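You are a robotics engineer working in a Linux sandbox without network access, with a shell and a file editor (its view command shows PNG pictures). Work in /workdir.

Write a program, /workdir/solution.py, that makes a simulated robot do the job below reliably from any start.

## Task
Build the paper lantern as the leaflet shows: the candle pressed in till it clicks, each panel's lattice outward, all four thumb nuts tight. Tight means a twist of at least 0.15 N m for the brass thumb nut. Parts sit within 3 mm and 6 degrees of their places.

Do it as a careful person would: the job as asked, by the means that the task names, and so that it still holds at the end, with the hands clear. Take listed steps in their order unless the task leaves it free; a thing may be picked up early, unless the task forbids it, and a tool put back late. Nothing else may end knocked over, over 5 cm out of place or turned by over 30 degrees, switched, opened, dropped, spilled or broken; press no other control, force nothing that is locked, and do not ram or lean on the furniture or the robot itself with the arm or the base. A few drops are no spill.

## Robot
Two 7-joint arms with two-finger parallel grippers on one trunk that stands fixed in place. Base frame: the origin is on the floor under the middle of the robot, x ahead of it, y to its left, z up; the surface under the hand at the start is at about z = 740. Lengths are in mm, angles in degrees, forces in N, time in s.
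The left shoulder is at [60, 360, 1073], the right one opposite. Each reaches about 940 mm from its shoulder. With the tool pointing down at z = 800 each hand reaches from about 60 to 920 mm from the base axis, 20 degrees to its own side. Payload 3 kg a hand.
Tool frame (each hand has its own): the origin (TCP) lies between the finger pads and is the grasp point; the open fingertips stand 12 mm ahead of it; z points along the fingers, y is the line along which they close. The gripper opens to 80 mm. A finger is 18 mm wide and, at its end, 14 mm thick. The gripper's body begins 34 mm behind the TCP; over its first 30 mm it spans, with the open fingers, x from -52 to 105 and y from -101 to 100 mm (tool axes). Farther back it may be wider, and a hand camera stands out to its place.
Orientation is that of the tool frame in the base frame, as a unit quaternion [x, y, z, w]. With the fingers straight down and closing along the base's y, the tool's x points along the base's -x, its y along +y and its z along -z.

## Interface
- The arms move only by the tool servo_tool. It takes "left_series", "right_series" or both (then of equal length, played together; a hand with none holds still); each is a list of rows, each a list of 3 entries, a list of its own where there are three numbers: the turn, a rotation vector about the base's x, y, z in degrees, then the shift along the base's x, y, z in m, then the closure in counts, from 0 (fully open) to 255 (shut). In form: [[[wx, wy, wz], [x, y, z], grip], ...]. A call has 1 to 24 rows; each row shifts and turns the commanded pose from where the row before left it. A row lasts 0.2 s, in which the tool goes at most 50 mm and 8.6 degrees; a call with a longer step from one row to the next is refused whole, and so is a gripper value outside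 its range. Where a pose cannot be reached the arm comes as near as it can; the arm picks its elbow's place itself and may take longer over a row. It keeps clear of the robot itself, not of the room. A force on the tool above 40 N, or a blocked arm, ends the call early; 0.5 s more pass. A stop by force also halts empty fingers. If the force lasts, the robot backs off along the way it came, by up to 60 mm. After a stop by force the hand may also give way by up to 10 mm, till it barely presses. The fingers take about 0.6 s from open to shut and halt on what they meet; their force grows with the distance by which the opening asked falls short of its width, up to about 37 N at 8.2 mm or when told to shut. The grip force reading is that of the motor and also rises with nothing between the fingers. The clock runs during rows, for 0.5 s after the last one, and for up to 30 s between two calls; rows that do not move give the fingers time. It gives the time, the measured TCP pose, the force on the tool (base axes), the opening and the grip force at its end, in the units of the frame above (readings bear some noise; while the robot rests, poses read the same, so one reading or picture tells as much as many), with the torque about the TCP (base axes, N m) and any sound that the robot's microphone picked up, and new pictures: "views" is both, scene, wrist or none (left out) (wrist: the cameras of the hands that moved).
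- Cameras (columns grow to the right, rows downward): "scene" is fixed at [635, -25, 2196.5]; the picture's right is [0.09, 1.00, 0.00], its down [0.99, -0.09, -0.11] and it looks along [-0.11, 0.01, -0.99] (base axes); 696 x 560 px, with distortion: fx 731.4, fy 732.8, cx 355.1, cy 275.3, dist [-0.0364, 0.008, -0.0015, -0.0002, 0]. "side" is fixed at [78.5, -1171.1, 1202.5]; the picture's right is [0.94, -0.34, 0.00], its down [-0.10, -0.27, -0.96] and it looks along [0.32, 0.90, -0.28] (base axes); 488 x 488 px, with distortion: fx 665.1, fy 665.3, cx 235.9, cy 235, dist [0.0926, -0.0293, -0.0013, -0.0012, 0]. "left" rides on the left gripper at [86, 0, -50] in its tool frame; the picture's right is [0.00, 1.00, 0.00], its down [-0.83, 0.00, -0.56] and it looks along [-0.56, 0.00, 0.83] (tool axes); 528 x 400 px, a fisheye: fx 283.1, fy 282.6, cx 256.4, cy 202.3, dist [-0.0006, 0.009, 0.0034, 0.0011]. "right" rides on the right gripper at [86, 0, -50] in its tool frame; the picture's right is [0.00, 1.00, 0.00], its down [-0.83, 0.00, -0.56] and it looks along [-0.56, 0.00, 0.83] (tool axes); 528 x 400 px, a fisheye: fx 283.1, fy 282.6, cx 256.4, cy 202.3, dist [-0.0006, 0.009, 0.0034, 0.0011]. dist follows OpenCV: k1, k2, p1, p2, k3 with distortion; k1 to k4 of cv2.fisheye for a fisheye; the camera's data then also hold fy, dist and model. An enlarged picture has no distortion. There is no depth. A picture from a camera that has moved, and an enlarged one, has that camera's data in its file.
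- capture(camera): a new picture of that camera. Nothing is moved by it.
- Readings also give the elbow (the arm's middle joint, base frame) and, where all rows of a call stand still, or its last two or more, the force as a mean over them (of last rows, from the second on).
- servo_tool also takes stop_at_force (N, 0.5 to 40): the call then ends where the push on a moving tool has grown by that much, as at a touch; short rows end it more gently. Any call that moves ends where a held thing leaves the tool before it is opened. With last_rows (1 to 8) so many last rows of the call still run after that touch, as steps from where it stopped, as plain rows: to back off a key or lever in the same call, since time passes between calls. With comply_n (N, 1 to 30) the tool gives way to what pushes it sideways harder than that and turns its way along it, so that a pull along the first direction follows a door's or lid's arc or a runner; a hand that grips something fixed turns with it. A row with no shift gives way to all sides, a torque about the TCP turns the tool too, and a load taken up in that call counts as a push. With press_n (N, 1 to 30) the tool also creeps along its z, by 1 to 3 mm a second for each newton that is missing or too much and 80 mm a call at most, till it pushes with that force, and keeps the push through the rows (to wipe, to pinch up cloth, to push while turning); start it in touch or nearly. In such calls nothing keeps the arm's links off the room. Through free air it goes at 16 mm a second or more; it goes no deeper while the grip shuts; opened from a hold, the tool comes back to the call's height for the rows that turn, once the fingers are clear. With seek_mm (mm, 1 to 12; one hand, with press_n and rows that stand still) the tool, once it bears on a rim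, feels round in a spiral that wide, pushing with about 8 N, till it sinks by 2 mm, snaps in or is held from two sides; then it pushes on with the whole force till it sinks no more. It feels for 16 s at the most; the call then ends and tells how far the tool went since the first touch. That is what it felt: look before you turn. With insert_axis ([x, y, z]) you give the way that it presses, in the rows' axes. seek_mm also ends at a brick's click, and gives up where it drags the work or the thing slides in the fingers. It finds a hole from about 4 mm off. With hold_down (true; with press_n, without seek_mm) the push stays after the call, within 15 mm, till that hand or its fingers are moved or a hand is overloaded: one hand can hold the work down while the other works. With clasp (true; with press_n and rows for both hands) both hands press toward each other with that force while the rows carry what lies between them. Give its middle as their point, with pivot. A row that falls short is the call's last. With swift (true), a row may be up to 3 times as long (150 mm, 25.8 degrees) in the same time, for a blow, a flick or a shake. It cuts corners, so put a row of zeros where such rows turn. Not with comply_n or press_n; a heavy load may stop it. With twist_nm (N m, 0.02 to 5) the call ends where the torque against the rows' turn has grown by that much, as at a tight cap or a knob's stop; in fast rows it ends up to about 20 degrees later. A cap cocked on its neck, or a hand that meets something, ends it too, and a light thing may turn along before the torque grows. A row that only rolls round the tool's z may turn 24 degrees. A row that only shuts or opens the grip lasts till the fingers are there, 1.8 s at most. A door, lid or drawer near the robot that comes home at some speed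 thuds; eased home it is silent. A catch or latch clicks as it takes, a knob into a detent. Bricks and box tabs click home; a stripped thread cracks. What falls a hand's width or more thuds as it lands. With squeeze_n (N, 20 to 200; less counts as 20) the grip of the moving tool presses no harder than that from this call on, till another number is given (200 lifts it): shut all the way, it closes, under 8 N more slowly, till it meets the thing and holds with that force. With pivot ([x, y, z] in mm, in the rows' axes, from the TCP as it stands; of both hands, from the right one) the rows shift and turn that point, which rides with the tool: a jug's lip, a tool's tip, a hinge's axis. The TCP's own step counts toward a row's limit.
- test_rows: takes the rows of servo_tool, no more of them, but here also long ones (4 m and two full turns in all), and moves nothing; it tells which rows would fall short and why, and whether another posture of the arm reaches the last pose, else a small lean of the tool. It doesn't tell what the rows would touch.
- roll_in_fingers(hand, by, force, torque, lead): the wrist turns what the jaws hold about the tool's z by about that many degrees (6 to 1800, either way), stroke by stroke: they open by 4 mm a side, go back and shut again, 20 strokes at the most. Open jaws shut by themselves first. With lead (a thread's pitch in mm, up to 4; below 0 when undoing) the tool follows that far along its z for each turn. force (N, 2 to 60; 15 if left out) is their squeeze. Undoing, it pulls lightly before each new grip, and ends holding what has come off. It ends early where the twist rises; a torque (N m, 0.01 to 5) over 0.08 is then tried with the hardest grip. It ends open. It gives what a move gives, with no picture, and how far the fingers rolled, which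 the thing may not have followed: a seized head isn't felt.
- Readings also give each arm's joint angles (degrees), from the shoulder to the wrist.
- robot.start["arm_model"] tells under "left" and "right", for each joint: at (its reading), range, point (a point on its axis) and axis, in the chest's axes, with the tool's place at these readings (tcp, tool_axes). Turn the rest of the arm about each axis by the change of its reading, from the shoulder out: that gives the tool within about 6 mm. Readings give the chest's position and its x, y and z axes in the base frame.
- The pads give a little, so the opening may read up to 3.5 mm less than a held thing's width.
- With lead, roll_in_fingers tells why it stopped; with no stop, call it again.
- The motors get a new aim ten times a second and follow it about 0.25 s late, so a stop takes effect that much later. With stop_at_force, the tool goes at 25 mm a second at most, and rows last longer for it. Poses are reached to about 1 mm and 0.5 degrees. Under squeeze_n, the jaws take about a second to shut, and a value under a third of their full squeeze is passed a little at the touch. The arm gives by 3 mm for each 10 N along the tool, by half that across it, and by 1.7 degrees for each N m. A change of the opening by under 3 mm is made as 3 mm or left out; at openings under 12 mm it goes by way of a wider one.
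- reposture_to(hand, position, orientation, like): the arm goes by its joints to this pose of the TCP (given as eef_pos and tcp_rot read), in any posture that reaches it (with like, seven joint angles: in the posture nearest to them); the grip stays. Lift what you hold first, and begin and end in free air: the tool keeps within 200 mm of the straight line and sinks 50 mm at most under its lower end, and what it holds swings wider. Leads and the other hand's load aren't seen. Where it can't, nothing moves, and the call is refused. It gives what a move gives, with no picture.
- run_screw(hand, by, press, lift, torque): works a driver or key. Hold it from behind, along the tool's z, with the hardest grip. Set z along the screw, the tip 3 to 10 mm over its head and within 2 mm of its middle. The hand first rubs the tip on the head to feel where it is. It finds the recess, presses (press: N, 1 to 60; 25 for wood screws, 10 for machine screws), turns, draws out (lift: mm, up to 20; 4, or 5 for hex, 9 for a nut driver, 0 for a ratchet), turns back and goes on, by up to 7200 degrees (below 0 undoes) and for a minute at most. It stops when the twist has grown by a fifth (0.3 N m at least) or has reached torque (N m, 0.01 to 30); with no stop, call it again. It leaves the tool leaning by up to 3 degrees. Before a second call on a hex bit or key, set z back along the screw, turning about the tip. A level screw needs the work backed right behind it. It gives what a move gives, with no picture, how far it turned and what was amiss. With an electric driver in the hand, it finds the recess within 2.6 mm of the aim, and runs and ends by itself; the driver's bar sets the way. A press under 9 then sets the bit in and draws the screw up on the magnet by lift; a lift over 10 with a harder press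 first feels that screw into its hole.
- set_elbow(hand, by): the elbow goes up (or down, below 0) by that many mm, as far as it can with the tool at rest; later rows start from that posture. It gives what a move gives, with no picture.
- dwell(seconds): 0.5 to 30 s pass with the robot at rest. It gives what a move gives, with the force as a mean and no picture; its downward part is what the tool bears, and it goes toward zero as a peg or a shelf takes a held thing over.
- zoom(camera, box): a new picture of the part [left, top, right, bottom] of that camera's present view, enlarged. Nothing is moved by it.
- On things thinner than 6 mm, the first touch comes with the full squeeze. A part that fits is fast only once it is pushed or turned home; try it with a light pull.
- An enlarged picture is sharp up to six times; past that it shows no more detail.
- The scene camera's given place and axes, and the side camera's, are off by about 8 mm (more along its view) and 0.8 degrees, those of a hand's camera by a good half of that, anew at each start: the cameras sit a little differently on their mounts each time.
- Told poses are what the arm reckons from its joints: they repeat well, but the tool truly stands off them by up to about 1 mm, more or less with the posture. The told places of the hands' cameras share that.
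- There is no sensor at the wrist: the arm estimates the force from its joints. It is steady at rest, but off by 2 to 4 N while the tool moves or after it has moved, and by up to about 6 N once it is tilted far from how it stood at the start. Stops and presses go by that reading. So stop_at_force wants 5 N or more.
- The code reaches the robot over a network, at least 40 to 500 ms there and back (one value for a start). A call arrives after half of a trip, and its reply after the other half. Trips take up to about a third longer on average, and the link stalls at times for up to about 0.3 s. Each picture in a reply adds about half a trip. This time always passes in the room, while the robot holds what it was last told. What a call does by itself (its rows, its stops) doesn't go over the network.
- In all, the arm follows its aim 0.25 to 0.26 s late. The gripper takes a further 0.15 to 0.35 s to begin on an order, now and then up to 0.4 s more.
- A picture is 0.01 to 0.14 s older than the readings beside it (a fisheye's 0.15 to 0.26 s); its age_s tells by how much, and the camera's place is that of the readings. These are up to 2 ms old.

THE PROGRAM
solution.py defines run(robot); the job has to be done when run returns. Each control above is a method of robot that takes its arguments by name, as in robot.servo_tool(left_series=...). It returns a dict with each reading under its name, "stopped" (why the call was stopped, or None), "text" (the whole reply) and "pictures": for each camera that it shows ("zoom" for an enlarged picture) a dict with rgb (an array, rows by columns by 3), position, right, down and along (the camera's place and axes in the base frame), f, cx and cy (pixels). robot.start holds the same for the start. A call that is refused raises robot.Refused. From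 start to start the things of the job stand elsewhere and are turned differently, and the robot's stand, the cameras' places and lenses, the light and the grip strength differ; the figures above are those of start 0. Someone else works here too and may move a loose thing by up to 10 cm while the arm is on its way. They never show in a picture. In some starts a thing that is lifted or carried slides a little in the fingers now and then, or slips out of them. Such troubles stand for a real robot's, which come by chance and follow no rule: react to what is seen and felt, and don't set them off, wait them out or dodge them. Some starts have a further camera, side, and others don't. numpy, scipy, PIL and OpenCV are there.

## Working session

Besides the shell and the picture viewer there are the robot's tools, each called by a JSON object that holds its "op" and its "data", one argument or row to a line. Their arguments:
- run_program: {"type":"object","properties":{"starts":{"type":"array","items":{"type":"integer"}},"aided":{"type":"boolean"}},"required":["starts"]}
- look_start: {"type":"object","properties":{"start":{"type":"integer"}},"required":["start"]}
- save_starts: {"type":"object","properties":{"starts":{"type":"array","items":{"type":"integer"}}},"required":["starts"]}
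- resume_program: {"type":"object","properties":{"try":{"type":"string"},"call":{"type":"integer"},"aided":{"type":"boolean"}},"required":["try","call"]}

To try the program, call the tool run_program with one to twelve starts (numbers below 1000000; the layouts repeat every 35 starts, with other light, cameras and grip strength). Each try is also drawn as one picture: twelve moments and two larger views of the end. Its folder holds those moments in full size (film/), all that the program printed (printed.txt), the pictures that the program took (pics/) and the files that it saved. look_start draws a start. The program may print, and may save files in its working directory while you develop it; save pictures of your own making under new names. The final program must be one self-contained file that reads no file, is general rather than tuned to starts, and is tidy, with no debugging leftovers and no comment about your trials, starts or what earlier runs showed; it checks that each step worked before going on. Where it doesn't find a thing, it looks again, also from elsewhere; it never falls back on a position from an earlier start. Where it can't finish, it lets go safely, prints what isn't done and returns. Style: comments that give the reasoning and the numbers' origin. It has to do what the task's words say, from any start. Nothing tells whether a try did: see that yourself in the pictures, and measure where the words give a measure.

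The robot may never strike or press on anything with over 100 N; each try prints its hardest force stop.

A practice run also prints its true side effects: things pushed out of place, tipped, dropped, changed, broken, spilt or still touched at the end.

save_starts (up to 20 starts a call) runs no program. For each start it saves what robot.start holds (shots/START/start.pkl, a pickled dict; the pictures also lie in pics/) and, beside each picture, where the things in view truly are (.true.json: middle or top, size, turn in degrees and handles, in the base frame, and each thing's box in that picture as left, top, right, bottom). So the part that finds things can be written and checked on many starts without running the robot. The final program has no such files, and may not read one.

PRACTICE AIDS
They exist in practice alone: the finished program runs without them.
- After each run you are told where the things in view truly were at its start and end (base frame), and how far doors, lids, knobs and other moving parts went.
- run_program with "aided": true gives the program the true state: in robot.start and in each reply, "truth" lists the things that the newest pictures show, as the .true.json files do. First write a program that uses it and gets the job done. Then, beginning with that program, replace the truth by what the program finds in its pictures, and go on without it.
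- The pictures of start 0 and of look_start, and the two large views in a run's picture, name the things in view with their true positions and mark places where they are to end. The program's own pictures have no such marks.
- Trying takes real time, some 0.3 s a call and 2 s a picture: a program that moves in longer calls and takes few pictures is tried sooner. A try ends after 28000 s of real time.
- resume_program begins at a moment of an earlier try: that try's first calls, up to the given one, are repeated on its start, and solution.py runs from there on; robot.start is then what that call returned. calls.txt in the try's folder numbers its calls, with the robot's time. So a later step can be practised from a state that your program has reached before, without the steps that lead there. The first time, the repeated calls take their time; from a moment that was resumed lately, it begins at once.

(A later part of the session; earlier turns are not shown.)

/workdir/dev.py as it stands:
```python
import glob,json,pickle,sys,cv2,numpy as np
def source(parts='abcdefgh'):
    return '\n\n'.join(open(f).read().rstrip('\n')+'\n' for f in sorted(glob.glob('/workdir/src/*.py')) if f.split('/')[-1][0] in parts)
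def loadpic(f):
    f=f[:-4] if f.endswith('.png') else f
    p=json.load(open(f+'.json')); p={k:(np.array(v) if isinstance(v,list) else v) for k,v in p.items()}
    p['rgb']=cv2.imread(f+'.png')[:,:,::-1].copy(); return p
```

```bash
cd /workdir; ls; wc -l src/*; cp -r src src_ctx10; cat build.py ed.py
```

```text
build.py
cam.py
dev.py
devlayer.py
e1.py
e10.py
e11.py
e12.py
e13.py
e2.py
e20.py
e21.py
e3.py
e4.py
e5.py
e6.py
e7.py
e8.py
e9.py
ed.py
exp.py
explib.py
leaf.pkl
lib0.py
m.png
mont.py
o1.txt
pics
runs
shots
solution.py
src
src_ctx5
src_ctx7
src_ctx8
src_ctx9
start0
sv.py
t1.py
t_cl.py
t_d2.py
t_d3.py
t_d4.py
t_dbg.py
t_e.py
t_fing.py
t_fing2.py
t_h.py
t_lay.py
t_leaf.py
t_n.py
t_plan.py
t_reach.py
t_srch.py
t_survey.py
t_sv.py
t_x.py
truth.py
tw.py
view
x_resume.py
x_survey.py
   226 src/a_geometry.py
   153 src/b_camera.py
   326 src/c_vision.py
   243 src/d_arm.py
   200 src/e_plan.py
   393 src/f_bench.py
   514 src/g_job.py
   285 src/h_lantern.py
  2340 total
import sys
from dev import source
s=source()
if len(sys.argv)>1: s+='\n\n'+open('devlayer.py').read()
if len(sys.argv)>2: s+='\n\n'+open(sys.argv[2]).read()
open('solution.py','w').write(s)
def sub(f,a,b,n=1):
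    import glob
    f=glob.glob(f'/workdir/src/{f}*.py')[0] if len(f)==1 else f
    s=open(f).read(); assert s.count(a)>=1,(f,a); assert n==0 or s.count(a)==1,('twice',f,a); open(f,'w').write(s.replace(a,b))
def cut(f,start,end,new):
    "replace from start up to (not incl.) end"
    import glob
    f=glob.glob(f'/workdir/src/{f}*.py')[0] if len(f)==1 else f
    s=open(f).read(); assert s.count(start)==1,(f,start,s.count(start)); i=s.index(start); j=len(s) if end is None else s.index(end,i+1)
    open(f,'w').write(s[:i]+new+s[j:])
```

```bash
cd /workdir; cat src/a_geometry.py src/b_camera.py src/d_arm.py
```

```text
"""Builds the paper lantern: candle, four posts, four panels, top frame, four thumb nuts.

The program keeps a model of every part (a few convex solids each). The hand cameras find the
parts by matching that model to their pictures, first coarsely by colour, then by edges. The same
model serves to choose grips that the arm can reach and that keep the hand off everything else.
Lengths are in mm, angles in degrees, forces in N; a pose is a 4 x 4 matrix.
"""
from contextlib import contextmanager
from itertools import islice

import cv2
import numpy as np
from scipy import ndimage
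from scipy.spatial.distance import cdist
from scipy.spatial.transform import Rotation

# ---------------------------------------------------------------------------------------------
# Poses
# ---------------------------------------------------------------------------------------------


def pose(x=0.0, y=0.0, z=0.0, yaw=0.0, pitch=0.0, roll=0.0):
    result = np.eye(4)
    result[:3, :3] = Rotation.from_euler("ZYX", [yaw, pitch, roll], degrees=True).as_matrix()
    result[:3, 3] = x, y, z
    return result


def inverse(T):
    return np.linalg.inv(T)


def apply(T, points):
    return np.asarray(points, float) @ T[:3, :3].T + T[:3, 3]


def raised(T, height):
    return pose(z=height) @ T


def turned(T, yaw):
    """About the vertical through its own origin."""
    return pose(*T[:3, 3], yaw) @ pose(*-T[:3, 3]) @ T


def yaw_of(T):
    return np.degrees(np.arctan2(T[1, 0], T[0, 0]))


def tilt_of(T):
    return np.degrees(np.arccos(np.clip(T[2, 2], -1, 1)))


def turn_between(start, end):
    """The rotation vector (degrees, base axes) that turns one pose into the other."""
    return Rotation.from_matrix(end[:3, :3] @ start[:3, :3].T).as_rotvec(degrees=True)


def distance(a, b):
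    """Between two poses, as seen from above."""
    return np.linalg.norm(a[:2, 3] - b[:2, 3])


def unit(vectors):
    return vectors / np.maximum(np.linalg.norm(vectors, axis=-1, keepdims=True), 1e-9)


def tool(x, y, z, yaw=0.0, lean=0.0):
    """The tool pointing down. At yaw 0 its camera is on the robot's side; a positive lean points
    the fingers away from the camera's side, which lowers the camera."""
    return pose(x, y, z, yaw) @ pose(pitch=180 - lean)


def tool_yaw(T):
    return np.degrees(np.arctan2(-T[0, 1], T[1, 1]))


# ---------------------------------------------------------------------------------------------
# The parts, as measured in enlarged pictures
# ---------------------------------------------------------------------------------------------

TABLE = 740.0
GREEN, DARK, WOOD, PALE, BRASS, WHITE, BLACK, HAND = range(8)


class Solid:
    """An upright convex prism of one material."""

    def __init__(self, material, outline, bottom, top, spacing=2.5):
        self.material = material
        outline = np.asarray(outline, float)
        count = len(outline)
        low = np.c_[outline, np.full(count, bottom)]
        high = np.c_[outline, np.full(count, top)]
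        sides = np.roll(low, -1, axis=0) - low
        self.corners = np.r_[low, high]
        self.normals = np.r_[unit(np.cross(sides, [0, 0, 1])), [[0, 0, -1], [0, 0, 1]]]
        self.offsets = np.r_[(self.normals[:count] * low).sum(1), -bottom, top]
        edges = zip(np.r_[low, high, low], np.r_[low + sides, high + sides, high])
        points, tangents = [], []
        for a, b in edges:
            length = np.linalg.norm(b - a)
            samples = int(np.clip(length / spacing, 4 if count == 4 else 1, 30))
            if length > 0.9:
                points.append(a + np.outer((np.arange(samples) + 0.5) / samples, b - a))
                tangents.append(np.tile((b - a) / length, (samples, 1)))
        self.edge_points = np.concatenate(points) if points else np.empty((0, 3))
        self.edge_tangents = np.concatenate(tangents) if points else np.empty((0, 3))
        # What the hand has to keep off: the edges, and rings across the top.
        rim = self.edge_points[self.edge_points[:, 2] == top][::4]
        self.surface = np.concatenate([self.edge_points[::2], self.corners]
                                      + [rim + share * (high.mean(0) - rim) for share in (0.25, 0.5, 0.75)])


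def box(material, x, y, z):
    """Each of x, y, z is a range, or a width around zero."""
    (x0, x1), (y0, y1), (z0, z1) = [(-r / 2, r / 2) if np.isscalar(r) else sorted(r) for r in (x, y, z)]
    return Solid(material, [(x0, y0), (x1, y0), (x1, y1), (x0, y1)], z0, z1)


def drum(material, diameter, z, x=0.0, y=0.0, spacing=2.5):
    count = int(np.clip(diameter * 1.5, 10, 32))
    angles = np.arange(count) * 2 * np.pi / count
    radius = diameter / (1 + np.cos(np.pi / count))
    return Solid(material, np.c_[x + radius * np.cos(angles), y + radius * np.sin(angles)], *z, spacing)


PITCH = 60.0          # the posts stand this far from the lantern's middle, both ways
BASE_TOP = 30.0
CUP_RIM = 41.0
CANDLE_LENGTH = 55.0
POST_LENGTH = 130.0   # from the shoulder to the top of the wood
TENON = 18.0
STUD_TOP = 152.0      # over the post's shoulder
PANEL_HEIGHT = 129.0
FRAME_THICKNESS = 14.0
NUT_HEIGHT = 17.0
CORNERS = [(-1, -1), (1, -1), (1, 1), (-1, 1)]

# A part's origin is the middle of the face that it stands on; a post's is at its shoulder.
# A post's grooves face its +x and +y, a panel's lattice its -y, a candle's wick its +z.
SHAPES = {
    "base": [box(DARK, 150, 150, (0, BASE_TOP)), drum(BRASS, 44.5, (BASE_TOP, CUP_RIM))]
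    + [box(BLACK, (53.5 * i, 66.5 * i), (53.5 * j, 66.5 * j), (29.9, 30.01)) for i, j in CORNERS],
    "candle": [drum(WHITE, 36, (2, CANDLE_LENGTH - 2)), drum(WHITE, 33, (0, CANDLE_LENGTH))],
    "post": [box(WOOD, 20, 20, (0, POST_LENGTH)), box(WOOD, 12, 12, (3 - TENON, 0)),
             drum(BRASS, 6, (POST_LENGTH, STUD_TOP - 1.5)), drum(BRASS, 3.6, (POST_LENGTH, STUD_TOP))],
    "stud": [drum(BRASS, 6, (POST_LENGTH, STUD_TOP - 1.5), spacing=0.7)],
    "panel": [box(DARK, 109, (-2.25, 1.25), (0, PANEL_HEIGHT)), box(WHITE, 109, (1.25, 2.25), (0, PANEL_HEIGHT))],
    "frame": [box(DARK, 150, (49 * i, 75 * i), (0, FRAME_THICKNESS)) for i in (-1, 1)]
    + [box(DARK, (49 * i, 75 * i), 98, (0, FRAME_THICKNESS)) for i in (-1, 1)]
    + [drum(BLACK, 8, (13.9, 14.01), PITCH * i, PITCH * j) for i, j in CORNERS],
    "nut": [drum(BRASS, 24.2, (5, NUT_HEIGHT - 1.5)), drum(BRASS, 22, (4, NUT_HEIGHT)), drum(BRASS, 16, (0, 4)),
            drum(BLACK, 6.5, (-0.01, 0.1), spacing=0.7)],
    "post stand": [box(PALE, 110, 110, (0, 28))],
    "panel stand": [box(PALE, 135, 160, (0, 26))],
}


class Thing:
    """A part at a pose. One that sits in another (its holder) moves with that one; its home is
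    the middle of its play there."""

    def __init__(self, kind, place, holder=None, solids=None):
        self.kind, self.place, self.home, self.holder = kind, place, place, holder
        self.aloft = False   # it has come to rest on or against something
        self.seats = []      # where it is looked for first, should it be missed
        self.solids = SHAPES[kind] if solids is None else solids
        self.edge_points = np.concatenate([np.empty((0, 3))] + [solid.edge_points for solid in self.solids])
        self.edge_tangents = np.concatenate([np.empty((0, 3))] + [solid.edge_tangents for solid in self.solids])

    @property
    def pose(self):
        return self.place if self.holder is None else self.holder.pose @ self.place

    @pose.setter
    def pose(self, T):
        self.place = T if self.holder is None else inverse(self.holder.pose) @ T

    def hand_to(self, holder):
        T = self.pose
        self.holder = holder
        self.pose = T

    def settle(self):
        """Onto the table, or home in its holder, so that the errors of many fits don't add up."""
        if self.holder:
            self.place = self.home
        elif not self.aloft:
            self.place = raised(self.place, TABLE - self.corners()[:, 2].min())

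    def sit(self, seat):
        self.holder, self.place, self.home, self.aloft = seat.holder, seat.place, seat.place, False

    def turn_round(self, yaw):
        self.place, self.home = self.place @ pose(yaw=yaw), self.home @ pose(yaw=yaw)

    def sits_in(self, other):
        return self.holder is not None and (self.holder is other or self.holder.sits_in(other))

    def middle(self):
        corners = self.corners()
        return (corners.min(0) + corners.max(0)) / 2

    def corners(self):
        return apply(self.pose, np.concatenate([solid.corners for solid in self.solids]))


def cast(origin, directions, things):
    """The material that each ray meets first (the table if nothing else), and how far off."""
    reach = np.full(len(directions), np.inf)
    material = np.full(len(directions), GREEN)
    for thing in things:
        back = inverse(thing.pose)
        start, rays = apply(back, origin), directions @ back[:3, :3].T
        for solid in thing.solids:
            middle = solid.corners.mean(0) - start
            radius = np.linalg.norm(solid.corners - start - middle, axis=1).max()
            near = np.flatnonzero(middle @ middle - (rays @ middle) ** 2 < radius ** 2)
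            slope = rays[near] @ solid.normals.T
            steps = (solid.offsets - solid.normals @ start) / np.where(np.abs(slope) < 1e-9, 1e-9, slope)
            enter = np.where(slope < 0, steps, -np.inf).max(1)
            leave = np.where(slope >= 0, steps, np.inf).min(1)
            hit = (enter < leave) & (enter > 0) & (enter < reach[near])
            reach[near[hit]], material[near[hit]] = enter[hit], solid.material
    return material, reach
# ---------------------------------------------------------------------------------------------
# Pictures
# ---------------------------------------------------------------------------------------------

# The hand camera on its mount as it is told (columns: right, down, along, place in the tool frame).
MOUNT = pose(86.3, 0, -50, yaw=90, roll=-34.22)

# Pictures are scaled so that the table has this colour. Each material then has a typical
# log(R/G), log(G/B) and log(G/table's G); the first two rise in shade. Per material: the three
# means, the slopes of the first two against the third, and the three spreads.
TABLE_COLOUR = np.array([120.0, 145.0, 115.0])
COLOURS = np.array([
    [-0.18, 0.22, -0.10, 0.00, -0.03, 0.030, 0.06, 0.45],   # GREEN
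    [0.26, 0.30, -1.10, -0.12, -0.13, 0.085, 0.09, 0.60],   # DARK
    [0.29, 0.48, -0.50, -0.17, -0.25, 0.055, 0.08, 0.45],   # WOOD
    [0.07, 0.32, 0.10, -0.09, -0.17, 0.040, 0.06, 0.40],    # PALE
    [0.42, 1.30, -1.00, -0.10, 0.00, 0.200, 0.42, 0.65],    # BRASS
    [-0.03, 0.10, 0.45, -0.03, -0.20, 0.040, 0.07, 0.30],   # WHITE
    [0.00, 0.10, -2.30, 0.00, 0.00, 0.150, 0.18, 0.65],     # BLACK
], np.float32)


def likelihoods(rgb):
    """How well each colour suits each material; the last entry stands for anything else."""
    red, green, blue = np.moveaxis(np.log(rgb + 4), -1, 0)[..., None]
    shade = green - np.log(np.float32(TABLE_COLOUR[1])) - COLOURS[:, 2]
    misfit = (((red - green - COLOURS[:, 0] - COLOURS[:, 3] * shade) / COLOURS[:, 5]) ** 2
              + ((green - blue - COLOURS[:, 1] - COLOURS[:, 4] * shade) / COLOURS[:, 6]) ** 2
              + (shade / COLOURS[:, 7]) ** 2)
    density = (1 + misfit / 8) ** -5.5 / COLOURS[:, 5:].prod(1)
    return np.concatenate([density, np.full_like(red, 0.3)], -1)


def told_pose(picture):
    T = np.eye(4)
    T[:3, :3] = Rotation.from_matrix(np.c_[picture["right"], picture["down"], picture["along"]]).as_matrix()
    T[:3, 3] = picture["position"]
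    return T


def colour_balance(picture):
    """The gains that give the table its colour, from a wide picture that it fills for the most part."""
    rgb = picture["rgb"][40:280, 100:-100].reshape(-1, 3).astype(float) + 1
    greenish = (rgb[:, 1] > 1.01 * rgb[:, 0]) & (rgb[:, 1] > 1.12 * rgb[:, 2])
    return TABLE_COLOUR / np.median(rgb[greenish] if greenish.mean() > 0.1 else rgb, axis=0)


class Lens:
    """Maps points in the camera's axes to pixels (of the fisheye, or of an enlargement)."""

    def __init__(self, picture):
        self.focal = np.array([picture["f"], picture.get("fy", picture["f"])])
        self.middle = np.array([picture["cx"], picture["cy"]])
        self.size = np.array(picture["rgb"].shape[1::-1])
        self.fisheye = picture["dist"] if picture.get("model") == "fisheye" else None

    def project(self, points):
        radius = np.maximum(np.hypot(points[..., 0], points[..., 1]), 1e-9)
        angle = np.arctan2(radius, points[..., 2])
        if self.fisheye is None:
            spread = np.tan(np.minimum(angle, 1.5))
        else:
            spread = angle * np.polyval([*self.fisheye[::-1], 1], angle ** 2)
        return self.middle + self.focal * points[..., :2] * (spread / radius)[..., None]

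    def rays(self):
        """The direction of each pixel, row after row."""
        flat = (np.indices(self.size).T.reshape(-1, 2) - self.middle) / self.focal
        angles = np.linspace(0, 1.4, 200)
        spreads = (self.project(np.c_[np.sin(angles), 0 * angles, np.cos(angles)])[:, 0] - self.middle[0]) / self.focal[0]
        angle = np.interp(np.linalg.norm(flat, axis=1), spreads, angles)
        return np.c_[unit(flat) * np.sin(angle)[:, None], np.cos(angle)]


class View:
    """A hand camera's picture with its colour cast taken out, and where the camera was."""

    def __init__(self, picture, mount, balance, screens):
        self.lens = Lens(picture)
        self.tool = told_pose(picture) @ inverse(MOUNT)
        self.mount = mount
        self.rgb = (picture["rgb"] * balance).astype(np.float32)
        self.screens = [Thing("hand", self.tool, solids=screens)]   # the hand hides things too
        self._materials = None

    @property
    def camera(self):
        return self.tool @ self.mount.pose

    @property
    def materials(self):
        """For each pixel, the chance that it shows each material."""
        if self._materials is None:
            odds = likelihoods(cv2.GaussianBlur(self.rgb, (0, 0), 0.7))
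            self._materials = odds / odds.sum(-1, keepdims=True)
        return self._materials

    def project(self, points):
        return self.lens.project(apply(inverse(self.camera), points))

    def shows(self, pixels):
        inside = ((pixels >= 1) & (pixels <= self.lens.size - 2)).all(-1)
        if self.lens.fisheye is not None:   # the fisheye's corners are black
            inside &= np.linalg.norm((pixels - self.lens.middle) / self.lens.focal, axis=-1) < 1.05
        return inside

    def colours(self, pixels):
        """Pixels come as rows by columns by 2."""
        grid = pixels.astype(np.float32)
        return cv2.remap(self.rgb, grid[..., 0], grid[..., 1], cv2.INTER_LINEAR, borderMode=cv2.BORDER_REPLICATE)

    def cast(self, points, things):
        origin = self.camera[:3, 3]
        return cast(origin, unit(points - origin), [*things, *self.screens])

    def uncovered(self, things):
        """The pixels that neither the hand nor one of these things takes up."""
        free = np.ones(self.rgb.shape[:2], np.uint8)
        for thing in [*things, *self.screens]:
            for solid in thing.solids:
                points = apply(inverse(self.camera) @ thing.pose, np.r_[solid.corners, solid.edge_points])
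                points = points[points[:, 2] > 0.2 * np.linalg.norm(points, axis=1)]
                if len(points) > 2:
                    cv2.fillConvexPoly(free, cv2.convexHull(np.round(self.lens.project(points)).astype(np.int32)), 0)
        return free > 0

    def look_up(self, points, uncovered):
        """The pixel (row, column) of each point, and whether the picture tells anything there."""
        pixels = self.project(points)
        columns, rows = np.moveaxis(np.clip(np.round(pixels), 0, self.lens.size - 1).astype(int), -1, 0)
        return rows, columns, self.shows(pixels) & uncovered[rows, columns]


def hand_solids(opening):
    """A cover for what the camera sees of its own hand."""
    solids = [box(HAND, 60, 210, (-100, -29))]
    for side in (-1, 1):
        inner = side * opening / 2
        solids += [box(HAND, 18.4, (inner, inner + side * 14.5), (-7, 11)),
                   box(HAND, 23, (inner + side * 7, inner + side * 28), (-34, -5))]
    return solids


def fingertips(T, opening):
    """The black pads and the white ends of the fingers behind them. Only the edges around the
    faces toward the camera are plain enough to measure."""
    tips = Thing("fingertips", T, solids=[
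        box(material, 18, side * (opening / 2 + np.array(depths)), (-5, 10.35))
        for side in (-1, 1) for material, depths in ((BLACK, (0.3, 9.6)), (WHITE, (9.6, 13.9)))])
    x, y, z = tips.edge_points.T
    plain = (x > 8.9) & (np.abs(y) > opening / 2 + 2) & (np.abs(y) < opening / 2 + 13) & (z > -4)
    tips.edge_points, tips.edge_tangents = tips.edge_points[plain], tips.edge_tangents[plain]
    return tips
# ---------------------------------------------------------------------------------------------
# An arm
# ---------------------------------------------------------------------------------------------

UPPER_ARM, FOREARM = 327.0, 393.0   # from the arm's model
EASY_STRETCH, FULL_STRETCH = 708.0, 716.5   # straight, they make 719
STRIDE = 35.0                       # a row may go 50 mm and 8.6 degrees


class Setback(Exception):
    """A step did not work out; it may be tried again."""


def between(start, end, share):
    result = np.eye(4)
    result[:3, :3] = Rotation.from_rotvec(turn_between(start, end) * share, degrees=True).as_matrix() @ start[:3, :3]
    result[:3, 3] = start[:3, 3] + (end[:3, 3] - start[:3, 3]) * share
    return result


def line(start, end, step=STRIDE):
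    """The poses on the straight way, one for each row."""
    count = int(max(np.linalg.norm(end[:3, 3] - start[:3, 3]) / step, np.linalg.norm(turn_between(start, end)) / 8)) + 1
    return [between(start, end, (k + 1) / count) for k in range(count)]


class Arm:
    def __init__(self, robot, name):
        self.robot, self.name = robot, name
        self.side = 1 if name == "left" else -1
        self.shoulder = np.array([60.0, 360.0 * self.side, 1073.0])
        self.parking = tool(400, 560 * self.side, 1120)      # out of the other arm's way and of its camera's sight
        self.hand = Thing("hand", np.eye(4), solids=[])      # holds what the fingers hold
        self.mount = Thing("camera", MOUNT, solids=[])
        self.balance = self.lens = None
        self.own_view = self.tips = None                     # a picture of the fingertips, and their model
        self.closure = 0
        self.longest = EASY_STRETCH
        self.fork_radius = 50.5
        self.clicked = False                                 # whether a click has been heard yet
        self.stuck = False                                   # whether it has fallen short in its present posture
        self.read(robot.start)
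        self.easy_posture = self.joints
        # Rows count from the pose last commanded, and the joints stick by up to 0.5 mm short of
        # that, so the commanded pose is kept apart from the measured one.
        self.aim = self.hand.pose

    def read(self, reply):
        measured = pose(*reply[self.name + "_eef_pos"])
        measured[:3, :3] = Rotation.from_quat(reply[self.name + "_tcp_rot"]).as_matrix()
        self.hand.pose = measured
        self.opening = reply[self.name + "_opening"]
        self.squeeze = reply[self.name + "_finger_force"]
        self.torque = np.array(reply[self.name + "_ft_torque"])
        self.joints = list(reply[self.name + "_joint angles"])
        self.clicked |= "snap" in (reply.get("heard") or "")
        self.reply = reply

    def rows(self, path, start):
        return {self.name + "_series": [
            [turn_between(a, b).tolist(), ((b[:3, 3] - a[:3, 3]) / 1000).tolist(), self.closure]
            for a, b in zip([start, *path], path)]}

    def follow(self, path, **options):
        """Goes through these poses; gives why it was stopped, or None."""
        for first in range(0, len(path), 24):
            part = path[first:first + 24]
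            self.read(self.robot.servo_tool(**self.rows(part, self.aim), **options))
            if self.reply["stopped"]:
                self.aim = self.hand.pose
                if "forearm" in self.reply["stopped"]:   # it needs more room than was reckoned
                    self.fork_radius = min(self.fork_radius + 10, 82)
                return self.reply["stopped"]
            self.aim = part[-1]
        return None

    def move(self, target, step=STRIDE, **options):
        return self.follow(line(self.aim, target, step), **options)

    def travel(self, path):
        """Along a way that is meant to be free, till the arm is at rest."""
        stopped = self.follow([*path, path[-1]])
        if stopped:
            raise Setback(f"the {self.name} arm was stopped on its way: {stopped}")
        if np.linalg.norm(self.hand.pose[:3, 3] - self.aim[:3, 3]) > 8:
            self.aim, self.stuck = self.hand.pose, True
            raise Setback(f"the {self.name} arm fell short of its goal")

    def steer_to(self, target, point=(0, 0, 0), tolerance=0.35):
        """Brings a point that rides with the tool over its place at the target pose. The joints
        stick short of their aim, so the aim is shifted by most of what is still missing."""
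        lag = self.aim[:3, 3] - self.hand.pose[:3, 3]
        aim = pose(*lag) @ target
        for _ in range(6):
            stopped = self.follow([*line(self.aim, aim, 10), aim])
            if stopped:
                raise Setback(f"the {self.name} arm was stopped while it lined up: {stopped}")
            miss = apply(target, point) - apply(self.hand.pose, point)
            if np.linalg.norm(miss[:2]) < tolerance:
                break
            aim = pose(*0.7 * miss.clip(-3, 3)) @ aim
        if np.linalg.norm(miss) > 5:
            self.aim, self.stuck = self.hand.pose, True
            raise Setback(f"the {self.name} arm fell short while it lined up")

    def feel_along(self, shift, force, last=14.0):
        """Moves by this much or till it pushes with that force; tells whether it does. A stop comes
        0.25 s late, which adds 20 N at full speed, so the last mm are taken at 10 mm a second."""
        end = pose(*shift) @ self.aim
        near = between(self.aim, end, max(0.0, 1 - last / max(np.linalg.norm(shift), 1)))
        return self.follow(line(self.aim, near, 5) + line(near, end, 2), stop_at_force=force) is not None

    def sink_to(self, target, force, last=14.0):
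        """Straight down to the target's height or till it pushes with that force; gives how far
        over the target it ended."""
        self.feel_along((0, 0, target[2, 3] - self.hand.pose[2, 3]), force, last)
        return self.hand.pose[2, 3] - target[2, 3]

    def open_to(self, width, **options):
        """The fingers may be so late to begin that the call ends before they are there."""
        self.closure = int(round(255 * (1 - width / 80)))
        for _ in range(3):
            self.follow([self.aim], **options)
            if abs(self.opening - width) < 3.2 or (self.opening > width and self.squeeze > 15):
                break

    def roll(self, by, torque):
        """Turns a nut down its thread of 1 mm; gives why that ended early, if it did. The fingers end open."""
        self.read(self.robot.roll_in_fingers(hand=self.name, by=by, force=15, torque=torque, lead=1.0))
        self.aim, self.closure = self.hand.pose, int(255 * (1 - self.opening / 80))
        return self.reply["stopped"] or ""

    def wound_up(self):
        """With the upper arm upright, the first and third joints can run against each other to their
        ends, or the elbow can swing out backward."""
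        return max(abs(self.joints[0]), abs(self.joints[2])) > 80 or self.joints[1] < -38

    def reposture(self, T):
        self.read(self.robot.reposture_to(hand=self.name, position=T[:3, 3].tolist(), like=self.easy_posture,
                                          orientation=Rotation.from_matrix(T[:3, :3]).as_quat().tolist()))
        self.aim, self.stuck = self.hand.pose, False

    def mean_torque(self):
        """About the vertical. A single reading is off by some 0.07 N m."""
        return np.mean([self.robot.dwell(seconds=0.5)[self.name + "_ft_torque"][2] for _ in range(6)])

    def outward(self, T):
        return unit(T[:2, 3] - self.shoulder[:2])

    def heading(self, T):
        return np.degrees(np.arctan2(*self.outward(T)[::-1]))

    def wrist_turn(self, T):
        """About what the last joint reads at this pose: the tool's yaw against the arm's heading."""
        return (self.side * (tool_yaw(T) - self.heading(T)) + 225) % 360 - 225

    def wrist(self, T):
        """It lies 207 mm behind the TCP and from there 88 mm across the tool, toward the shoulder."""
        behind = T[:3, 3] - 207 * T[:3, 2]
        inward = self.shoulder - behind
        return behind + 88 * unit(inward - (inward @ T[:3, 2]) * T[:3, 2])

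    def stretch(self, T):
        return np.linalg.norm(self.wrist(T) - self.shoulder)

    def reaches(self, T):
        """The last joint turns from -209 to 119 degrees, and the one before lets the tool point up
        to 33 degrees farther out than the forearm; some of that is spared."""
        if not (230 < self.stretch(T) < self.longest + 1 and -198 < self.wrist_turn(T) < 108):
            return False
        wrist, toward_elbow = self.forearm(T, 1.0)
        return toward_elbow @ unit(wrist - apply(T, (0, 0, -207))) > np.sin(np.radians(-22))

    def pulled_in(self, T):
        """The pose moved toward the shoulder as far as it takes to be in reach."""
        return pose(*-1.1 * max(self.stretch(T) - self.longest + 2, 0) * self.outward(T)) @ T

    def forearm(self, T, share=0.7):
        """From the wrist toward the elbow, which is taken to stand at this share of its full height."""
        wrist = self.wrist(T)
        span, back = np.linalg.norm(self.shoulder - wrist), unit(self.shoulder - wrist)
        rise = share * np.arccos(min(1.0, (FOREARM ** 2 + span ** 2 - UPPER_ARM ** 2) / (2 * FOREARM * span)))
        return wrist, np.cos(rise) * back + np.sin(rise) * unit(np.array([0, 0, 1]) - back[2] * back)

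    def fork(self, T):
        """The forearm holds the wrist from the robot's inner side: the middles of balls that make up
        that bulge. The arm picks its elbow's place itself, which swings them round the tool."""
        behind = T[:3, 3] - 207 * T[:3, 2]
        back = unit(self.wrist(T) - behind)
        inner = self.side * np.cross(back, T[:3, 2])
        swung = np.outer(np.exp(1j * np.radians([5, -10, -25])), [88, 88 + 40j, 88 + 80j]).ravel()
        return behind + np.outer(swung.real, back) + np.outer(swung.imag, inner)

    def across(self, start, end, bulge):
        """A way that turns the last joint within its range and bulges by this much (x, y)."""
        first = self.wrist_turn(start)
        if distance(start, self.aim) < 1:   # near the joint's ends only its reading tells which of them it is
            first += 360 * round((self.joints[6] - first) / 360)
        turn = self.side * (self.wrist_turn(end) - first) + self.heading(end) - self.heading(start)
        unturned = turned(end, -turn)
        count = 1 + int(max((np.linalg.norm(end[:3, 3] - start[:3, 3]) + 3 * np.linalg.norm(bulge)) / STRIDE,
                            (abs(turn) + np.linalg.norm(turn_between(start, unturned))) / 8))
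        way = []
        for share in np.arange(1, count + 1) / count:
            T = turned(between(start, unturned, share), turn * share)
            way.append(pose(*bulge * np.sin(np.pi * share)) @ T)
        return way

    def lookout(self, point, turn, height, short=86.0):
        """The upright tool at this wrist turn and height, its camera that far short of the point."""
        yaw = self.heading(pose(*point)) + self.side * turn
        return self.pulled_in(pose(*point[:2], height, yaw) @ tool(MOUNT[0, 3] - short, 0, 0))

    def would_follow(self, *legs):
        """The robot's own word on a way. It takes 24 rows and two full turns, so it is told every
        few poses of each leg, and the leg's end."""
        step = max(3, 1 + sum(map(len, legs)) // (24 - len(legs)))
        path = [T for leg in legs for T in leg[::-step][::-1]]
        turns = np.cumsum([np.linalg.norm(turn_between(a, b)) for a, b in zip([self.aim, *path], path)])
        verdict = self.robot.test_rows(**self.rows(path[:np.searchsorted(turns, 700)], self.aim))
        return not any("fall short" in key for key in verdict)

    def view(self, picture):
        if self.balance is None:
            self.balance, self.lens = colour_balance(picture), Lens(picture)
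        view = View(picture, self.mount, self.balance, hand_solids(self.opening))
        self.hand.pose = view.tool   # the camera's data tell it with more digits
        return view

    def look(self):
        return self.view(self.robot.capture(camera=self.name)["pictures"][self.name])

    def zoom(self, points, margin=8):
        """An enlarged picture of these points, or the wide one if they fill most of it."""
        lens = self.lens
        pixels = lens.project(apply(inverse(self.hand.pose @ self.mount.pose), points))
        pixels = np.clip(pixels, 0, lens.size)
        half = np.maximum(np.ptp(pixels, axis=0) / 2 + margin, 36)
        if (half > 0.42 * lens.size).any():
            return self.look()
        middle = np.clip((pixels.min(0) + pixels.max(0)) / 2, half, lens.size - half)
        part = [int(v) for v in (*(middle - half), *(middle + half))]
        return self.view(self.robot.zoom(camera=self.name, box=part)["pictures"]["zoom"])
```

```bash
cd /workdir; cat src/c_vision.py
```

```text
# ---------------------------------------------------------------------------------------------
# Finding things by their colours
# ---------------------------------------------------------------------------------------------

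CELL = 5.0
GRID = np.stack(np.meshgrid(np.arange(200, 1150, CELL), np.arange(-800, 800, CELL), indexing="ij"), -1)


def grid_at(height):
    return np.concatenate([GRID, np.full((*GRID.shape[:2], 1), height)], -1)


def cell_at(points):
    index = np.round((points[..., :2] - GRID[0, 0]) / CELL).clip(0, np.array(GRID.shape[:2]) - 1)
    return tuple(index.astype(int).T)


def cells_near(point, radius):
    return np.linalg.norm(GRID - point[:2], axis=-1) < radius


def material_map(views, things, material, height):
    """For each cell of the table: the views' summed chances of that material at that height,
    and how many views show the cell past the known things."""
    total, count = np.zeros(GRID.shape[:2]), np.zeros(GRID.shape[:2])
    for view in views:
        rows, columns, shown = view.look_up(grid_at(height), view.uncovered(things))
        total += view.materials[rows, columns, material] * shown
        count += shown
    return total, count


def appearance(view, group):
    """Sample points of the group as this view would see it, and of the table right around it:
    their places, materials and weights. Small patches weigh more than their area."""
    origin = view.camera[:3, 3]
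    corners = np.concatenate([thing.corners() for thing in group])
    shadow = origin + (corners - origin) * ((origin[2] - TABLE) / np.maximum(origin[2] - corners[:, 2:], 20))
    askew = pose(yaw=yaw_of(group[0].pose) + 17)   # so that no row of samples runs along an edge
    shadow = apply(inverse(askew), shadow)
    low, high = shadow.min(0) - 10, shadow.max(0) + 10
    step = np.sqrt(np.prod((high - low)[:2]) / 900)
    x, y = np.meshgrid(np.arange(low[0], high[0], step), np.arange(low[1], high[1], step))
    spots = apply(askew, np.c_[x.ravel(), y.ravel(), np.full(x.size, TABLE)])
    rays = unit(spots - origin)
    material, reach = cast(origin, rays, group)
    hit = np.isfinite(reach)
    used = ndimage.binary_dilation(hit.reshape(x.shape), iterations=max(2, int(7 / step))).ravel()
    spots[hit] = origin + rays[hit] * reach[hit, None]
    weights = np.bincount(material[used])[material[used]] ** -0.5
    return spots[used], material[used], weights / weights.sum()


def match(views, masks, group, shifts):
    """How well the group, shifted over the table by each of these, suits the views: 0 to 1."""
    total, seen = 0.05, 0.15   # a place that no view shows scores a third
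    for view, uncovered in zip(views, masks):
        points, material, weights = appearance(view, group)
        rows, columns, shown = view.look_up(points + shifts[:, None], uncovered)
        total = total + (view.materials[rows, columns, material] * shown) @ weights
        seen = seen + shown @ weights
    return total / seen


def settle_on(views, masks, group, radius, symmetry):
    """Moves the group to its best match within that radius, in ever finer steps; gives the score."""
    thing = group[0]
    turns = np.arange(-symmetry / 2, symmetry / 2, 15.0) if symmetry else [0]
    for step in (radius / 4, radius / 10, min(radius / 24, 1.5)):
        span = np.arange(-4, 5) * step if step > radius / 5 else np.arange(-2, 3) * step
        shifts = np.array([(x, y, 0) for x in span for y in span])
        middle, start, best = pose(*thing.corners().mean(0)), thing.pose, (-1, None)
        for turn in turns:
            thing.pose = middle @ pose(yaw=turn) @ inverse(middle) @ start
            scores = match(views, masks, group, shifts)
            if scores.max() > best[0]:
                best = scores.max(), pose(*shifts[scores.argmax()]) @ thing.pose
        thing.pose = best[1]
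        if symmetry:
            turns = np.arange(-2, 3) * (turns[1] - turns[0]) / 3
    return best[0]


# Per kind: the material that gives it away and that material's height over the table, the size
# of the patch, and the turn after which the thing looks the same (0: any).
CLUES = {
    "post stand": (PALE, 28, 100, 90), "panel stand": (PALE, 26, 130, 180), "base": (DARK, 30, 130, 90),
    "frame": (DARK, 14, 150, 90), "candle": (WHITE, 25, 35, 180), "nut": (BRASS, 13, 20, 0),
    "post": (WOOD, 15, 50, 180), "panel": (WHITE, 4, 100, 180),
}


def search(views, group, others, where):
    """Moves the group to one place among these cells after another whose colours suit it, the most
    promising first. On a thing they suit to 0.45 or more, and on most others to less than 0.3."""
    thing = group[0]
    material, height, size, symmetry = CLUES[thing.kind]
    total, count = material_map(views, others, material, TABLE + height)
    green, green_count = material_map(views, others, GREEN, TABLE)
    # A likely place has much of the material, and table all around it.
    green = (green + 0.07) / (green_count + 0.1)
    inner, outer = int(1.6 * size / CELL), int(1.6 * size / CELL) + 6
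    ring = ((outer ** 2 * ndimage.uniform_filter(green, outer) - inner ** 2 * ndimage.uniform_filter(green, inner))
            / (outer ** 2 - inner ** 2)).clip(0)
    promise = ndimage.uniform_filter(total / (count + 0.1), int(size / CELL)) * ring ** 2 * where
    masks = [view.uncovered(others) for view in views]
    start, middle = thing.pose, thing.corners().mean(0)
    for _ in range(8):
        if promise.max() < 0.02:
            return
        spot = GRID[np.unravel_index(promise.argmax(), promise.shape)]
        promise[cells_near(spot, 0.6 * size)] = 0
        thing.pose = pose(*(spot - middle[:2])) @ start
        score = settle_on(views, masks, group, 0.45 * size, symmetry)
        score *= (np.sqrt(ring) * where)[cell_at(thing.middle())]
        promise[cells_near(thing.middle(), 0.5 * size)] = 0
        if score > 0.3:
            yield score


def hunt(views, surprises, thing, rest, where, aloft):
    """Moves a fallen thing to where, among these cells, it best explains colours that nothing else
    does, by breeding from random poses; gives the score, up to 1 for each view. rest: a pose in
    which it can lie on the table. aloft: whether it may also lie higher, or lean."""
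    random = np.random.default_rng(0)
    corners = np.concatenate([solid.corners for solid in thing.solids])
    centre = (corners.min(0) + corners.max(0)) / 2
    solids = [solid for solid in thing.solids if solid.material != BLACK]
    points = np.concatenate([solid.edge_points + (0.2 * (solid.corners.mean(0) - solid.edge_points)).clip(-3, 3)
                             for solid in solids]) - centre
    materials = np.concatenate([np.full(len(solid.edge_points), solid.material) for solid in solids])
    chosen = random.permutation(len(points))[:48]
    points, materials, corners = points[chosen], materials[chosen], corners - centre

    def rate(genes):
        """A pose's genes: x, y, yaw; its lean about x and y, and the height of its lowest corner."""
        turns = Rotation.from_euler("zxy", genes[:, 2:5], degrees=True).as_matrix() @ rest[:3, :3]
        places = np.c_[genes[:, :2], TABLE + np.abs(genes[:, 5]) - (turns[:, 2] @ corners.T).min(1)]
        cloud = places[:, None] + points @ turns.transpose(0, 2, 1)
        scores = -np.linalg.norm(genes[:, 3:] / (300, 300, 1000), axis=1) - 9 * ~where[cell_at(places)]
        for view, (surprise, reach) in zip(views, surprises):
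            rows, columns, shown = view.look_up(cloud, reach > 0)
            shown &= reach[rows, columns] > np.linalg.norm(cloud - view.camera[:3, 3], axis=-1) - 3
            scores += (surprise[rows, columns, materials] * shown).mean(1)
        return scores, turns, places

    free, count = np.repeat([1, aloft], 3), int(np.clip(3 * where.sum(), 3000, 30000))
    genes = random.uniform((-3, -3, 0, -45, -45, 0), (3, 3, 360, 45, 45, 190), (count, 6)) * free
    genes[::2, 3:] = 0
    genes[:, :2] += random.choice(GRID[where], count)
    for step in np.geomspace(8, 0.4, 20):
        genes = genes[np.argsort(-rate(genes)[0])[:60]]
        genes = np.r_[genes, np.repeat(genes, 6, 0) + random.normal(0, step, (360, 6)) * free * (random.random((360, 6)) < 0.6)]
    scores, turns, places = rate(genes[:1])
    found = pose(*places[0])
    found[:3, :3] = turns[0]
    thing.pose = found @ pose(*-centre)
    return scores[0]


# ---------------------------------------------------------------------------------------------
# Measuring things by their edges
# ---------------------------------------------------------------------------------------------

PROFILE = np.arange(-15, 16)


def find_edges(view, points, tangents, things, span):
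    """For the model's edge points that this view shows between two materials: their indices,
    their directions across the edge in the picture, pixels per mm, and where the picture has
    such an edge within span mm (with a weight, 0 where it has none)."""
    origin = view.camera[:3, 3]
    index = np.flatnonzero(view.shows(view.project(points)))
    across = np.cross(tangents[index], unit(points[index] - origin))
    slanted = np.linalg.norm(across, axis=1) > 0.15
    index, across = index[slanted], unit(across[slanted])
    first, first_reach = view.cast(points[index] - 0.04 * across, things)
    second, second_reach = view.cast(points[index] + 0.04 * across, things)
    nearest = np.minimum(first_reach, second_reach) - np.linalg.norm(points[index] - origin, axis=1)
    usable = (first != second) & (first != HAND) & (second != HAND) & (np.abs(nearest) < 4.0)
    index, across, first, second = index[usable], across[usable], first[usable], second[usable]
    if not len(index):
        return None
    pixels = view.project(points[index])
    along = unit(view.project(points[index] + 0.5 * tangents[index]) - pixels)
    normal = view.project(points[index] + across) - pixels
    normal -= along * (normal * along).sum(1, keepdims=True)
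    scale = np.linalg.norm(normal, axis=1)
    normal = unit(normal)
    step = np.maximum(span * scale / 12, 0.8)
    line = pixels[:, None] + normal[:, None] * (step[:, None] * PROFILE)[..., None]
    colours = np.mean([view.colours(line + k * along[:, None]) for k in (-2, -1, 0, 1, 2)], axis=0)
    # An edge is a peak of the colour's change, with the first material before it and the second after.
    change = np.linalg.norm(colours[:, 2:] - colours[:, :-2], axis=2)
    odds = np.log(likelihoods(colours) + 0.3)
    rows = np.arange(len(index))
    verdict = odds[rows, :, first] - odds[rows, :, second]
    plausible = np.clip((verdict[:, :-6] - verdict[:, 6:]) / 3 - 0.2, 0, 1)
    before, peak, after = change[:, 1:-3], change[:, 2:-2], change[:, 3:-1]
    offsets = step[:, None] * PROFILE[3:-3]
    nearness = np.exp(-0.5 * (offsets / np.maximum(0.7 * span * scale, 1.5)[:, None]) ** 2)
    merit = np.sqrt(peak) * plausible * nearness * (peak >= before) * (peak > after) * (peak > 5)
    merit *= view.shows(line[:, :-6]) & view.shows(line[:, 6:])
    best = merit.argmax(1)
    before, peak, after = before[rows, best], peak[rows, best], after[rows, best]
    found = offsets[rows, best] + step * 0.5 * (after - before) / np.maximum(2 * peak - before - after, 1e-3)
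    weight = (merit[rows, best] > 0.3) * plausible[rows, best] * np.minimum(peak / 20, 1)
    return index, normal, scale, pixels + normal * (found * (weight > 0))[:, None], weight


def fit(views, unknowns, things, span, parts=None):
    """Moves things till their edges lie on those in the views; gives each part's share that do.

    unknowns: for each thing to move, how far it may be off along and about the axes of its own
    frame, or of a pose given as a third entry. things: all that may hide them or lie behind them.
    parts: the things whose edges count, if not the unknowns.
    """
    parts = parts or [unknown[0] for unknown in unknowns]
    things = list({id(thing): thing for thing in [*parts, *things]}.values())
    owner = np.concatenate([np.full(len(part.edge_points), k) for k, part in enumerate(parts)])
    movers = [(thing, thing.place, inverse(thing.pose) @ about[0] if about else np.eye(4))
              for thing, _, *about in unknowns]
    freedom = np.concatenate([unknown[1] for unknown in unknowns]).astype(float)
    basis = np.diag(freedom)[freedom > 0]
    change = np.zeros(len(basis))

    def move(amounts):
        for (thing, start, about), (x, y, z, roll, pitch, yaw) in zip(movers, (amounts @ basis).reshape(-1, 6)):
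            thing.place = start @ about @ pose(x, y, z, yaw, pitch, roll) @ inverse(about)
        return np.concatenate([apply(part.pose, part.edge_points) for part in parts])

    def misses(amounts):
        points = move(amounts)
        return np.concatenate([((view.project(points[index]) - target) * normal).sum(1) / scale
                               for view, (index, normal, scale, target, _) in seen])

    for span in np.geomspace(span, 0.5, max(2, int(np.log2(span) + 3))):
        points = move(change)
        tangents = np.concatenate([part.edge_tangents @ part.pose[:3, :3].T for part in parts])
        seen = [(view, find_edges(view, points, tangents, things, span)) for view in views]
        seen = [(view, edges) for view, edges in seen if edges is not None]
        if not seen:
            return np.zeros(len(parts))
        index, scale, weight = (np.concatenate([edges[k] for _, edges in seen]) for k in (0, 2, 4))
        noise = np.hypot(0.1, 0.4 / scale)
        for _ in range(4):
            miss = misses(change)
            slope = np.stack([(misses(change + 0.01 * e) - miss) / 0.01 for e in np.eye(len(basis))], 1)
            trust = weight / noise ** 2 / (1 + (miss / np.hypot(1.5 * noise, span / 4)) ** 2) ** 2
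            # Neighbouring samples err alike, so a part's count as no more than 40 for each view.
            trust *= np.minimum(1, 40 * len(seen) / np.bincount(owner[index])[owner[index]])
            change -= np.linalg.solve(slope.T @ (trust[:, None] * slope) + np.eye(len(basis)),
                                      slope.T @ (trust * miss) + change)
    agree = (weight > 0) & (np.abs(misses(change)) < 0.3 + 2.5 * noise)
    return np.bincount(owner[index], agree, len(parts)) / np.maximum(np.bincount(owner[index], None, len(parts)), 8)


# ---------------------------------------------------------------------------------------------
# Which way round a part is
# ---------------------------------------------------------------------------------------------


def brightness(view, points, things):
    """The picture's log brightness at these points, nan where something hides them."""
    pixels = view.project(points)
    hidden = view.cast(points, things)[1] < np.linalg.norm(points - view.camera[:3, 3], axis=1) - 0.5
    return np.where(view.shows(pixels) & ~hidden, np.log(view.colours(pixels[None])[0].mean(1) + 4), np.nan)


def contrast(view, frame, marks, flank, things):
    """How much brighter (or darker, below 0) these marks are than both of what lies flank mm to
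    either side of them, along the frame's y; for the marks that the view shows."""
    left, middle, right = (brightness(view, apply(frame, np.add(marks, [0, side * flank, 0])), things)
                           for side in (-1, 0, 1))
    contrasts = middle - np.clip(middle, np.minimum(left, right), np.maximum(left, right))
    return contrasts[np.isfinite(contrasts)]


def groove_turn(views, post, things):
    """The turn that brings the model's grooves onto the post's, or None if the views don't tell.
    A groove shows as a dark strip in a face and as a dark notch in the top; plain wood varies by
    a few percent. Of two opposite faces just one has a groove."""
    notch = [(x, y, POST_LENGTH) for x in (6.5, 7.5, 8.5) for y in (-1, 0, 1)]
    strip = [(10, y, z) for z in range(30, 125, 10) for y in (-1, 1)]
    evidence = np.zeros(4)
    for side in range(4):
        for view in views:
            for marks in (notch, strip):
                contrasts = contrast(view, post.pose @ pose(yaw=90 * side), marks, 6.5, things)
                if len(contrasts) > 5:
                    evidence[side] += np.clip(np.median(np.abs(contrasts)) / 0.15 - 1, -1, 1)
    x, y = evidence[:2] - evidence[2:]
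    return None if min(abs(x), abs(y)) < 0.6 else np.degrees(np.arctan2(np.sign(y), np.sign(x))) - 45


def wick_turn(views, candle, things):
    """0 if the lying candle's wick is where the model has it, 180 if at the other end, else None.
    It is a pale stub, 5 mm long, against the table."""
    evidence = np.zeros(2)
    for end, (face, outward) in enumerate(((CANDLE_LENGTH, 1), (0, -1))):
        for view in views:
            lines = [contrast(view, candle.pose, [(0, y, face + outward * z) for z in (2.5, 3, 3.5, 4)], 3, things)
                     for y in np.arange(-1.5, 1.6, 0.5)]
            evidence[end] = max([evidence[end]] + [np.median(line) for line in lines if len(line) > 1])
    return None if evidence.max() < 0.1 + 2 * evidence.min() else 180 * evidence.argmax()


def shows_hole(views, nut, things):
    """Whether the face that the model has closed is dark in its middle."""
    contrasts = np.concatenate([contrast(view, nut.pose, [(0, 0, NUT_HEIGHT)], 5.5, things) for view in views])
    return len(contrasts) > 0 and np.median(contrasts) < -0.3


def lattice_turn(views, panel, things):
    """0 if the panel's lattice is where the model has it, 180 if on the other face, else None.
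    The lattice has a border of dark wood; the paper covers the other face all over."""
    evidence = 0.0
    for side in (-1, 1):
        border = apply(panel.pose, [(x, 2.25 * side, PANEL_HEIGHT - 4) for x in range(-45, 46, 5)])
        for view in views:
            shown = np.isfinite(brightness(view, border, things))
            if shown.sum() > 8 and abs(unit(view.camera[:3, 3] - border[9]) @ panel.pose[:3, 1]) > 0.25:
                red, green, _ = np.median(view.colours(view.project(border[shown])[None])[0], axis=0) + 4
                # Paper in deep shade is dark too, but not reddish.
                evidence -= side * np.clip(min(np.log(110 / green) / 0.3, (np.log(red / green) - 0.1) / 0.08), -1, 1)
    return None if abs(evidence) < 0.6 else 180 * (evidence < 0)
```

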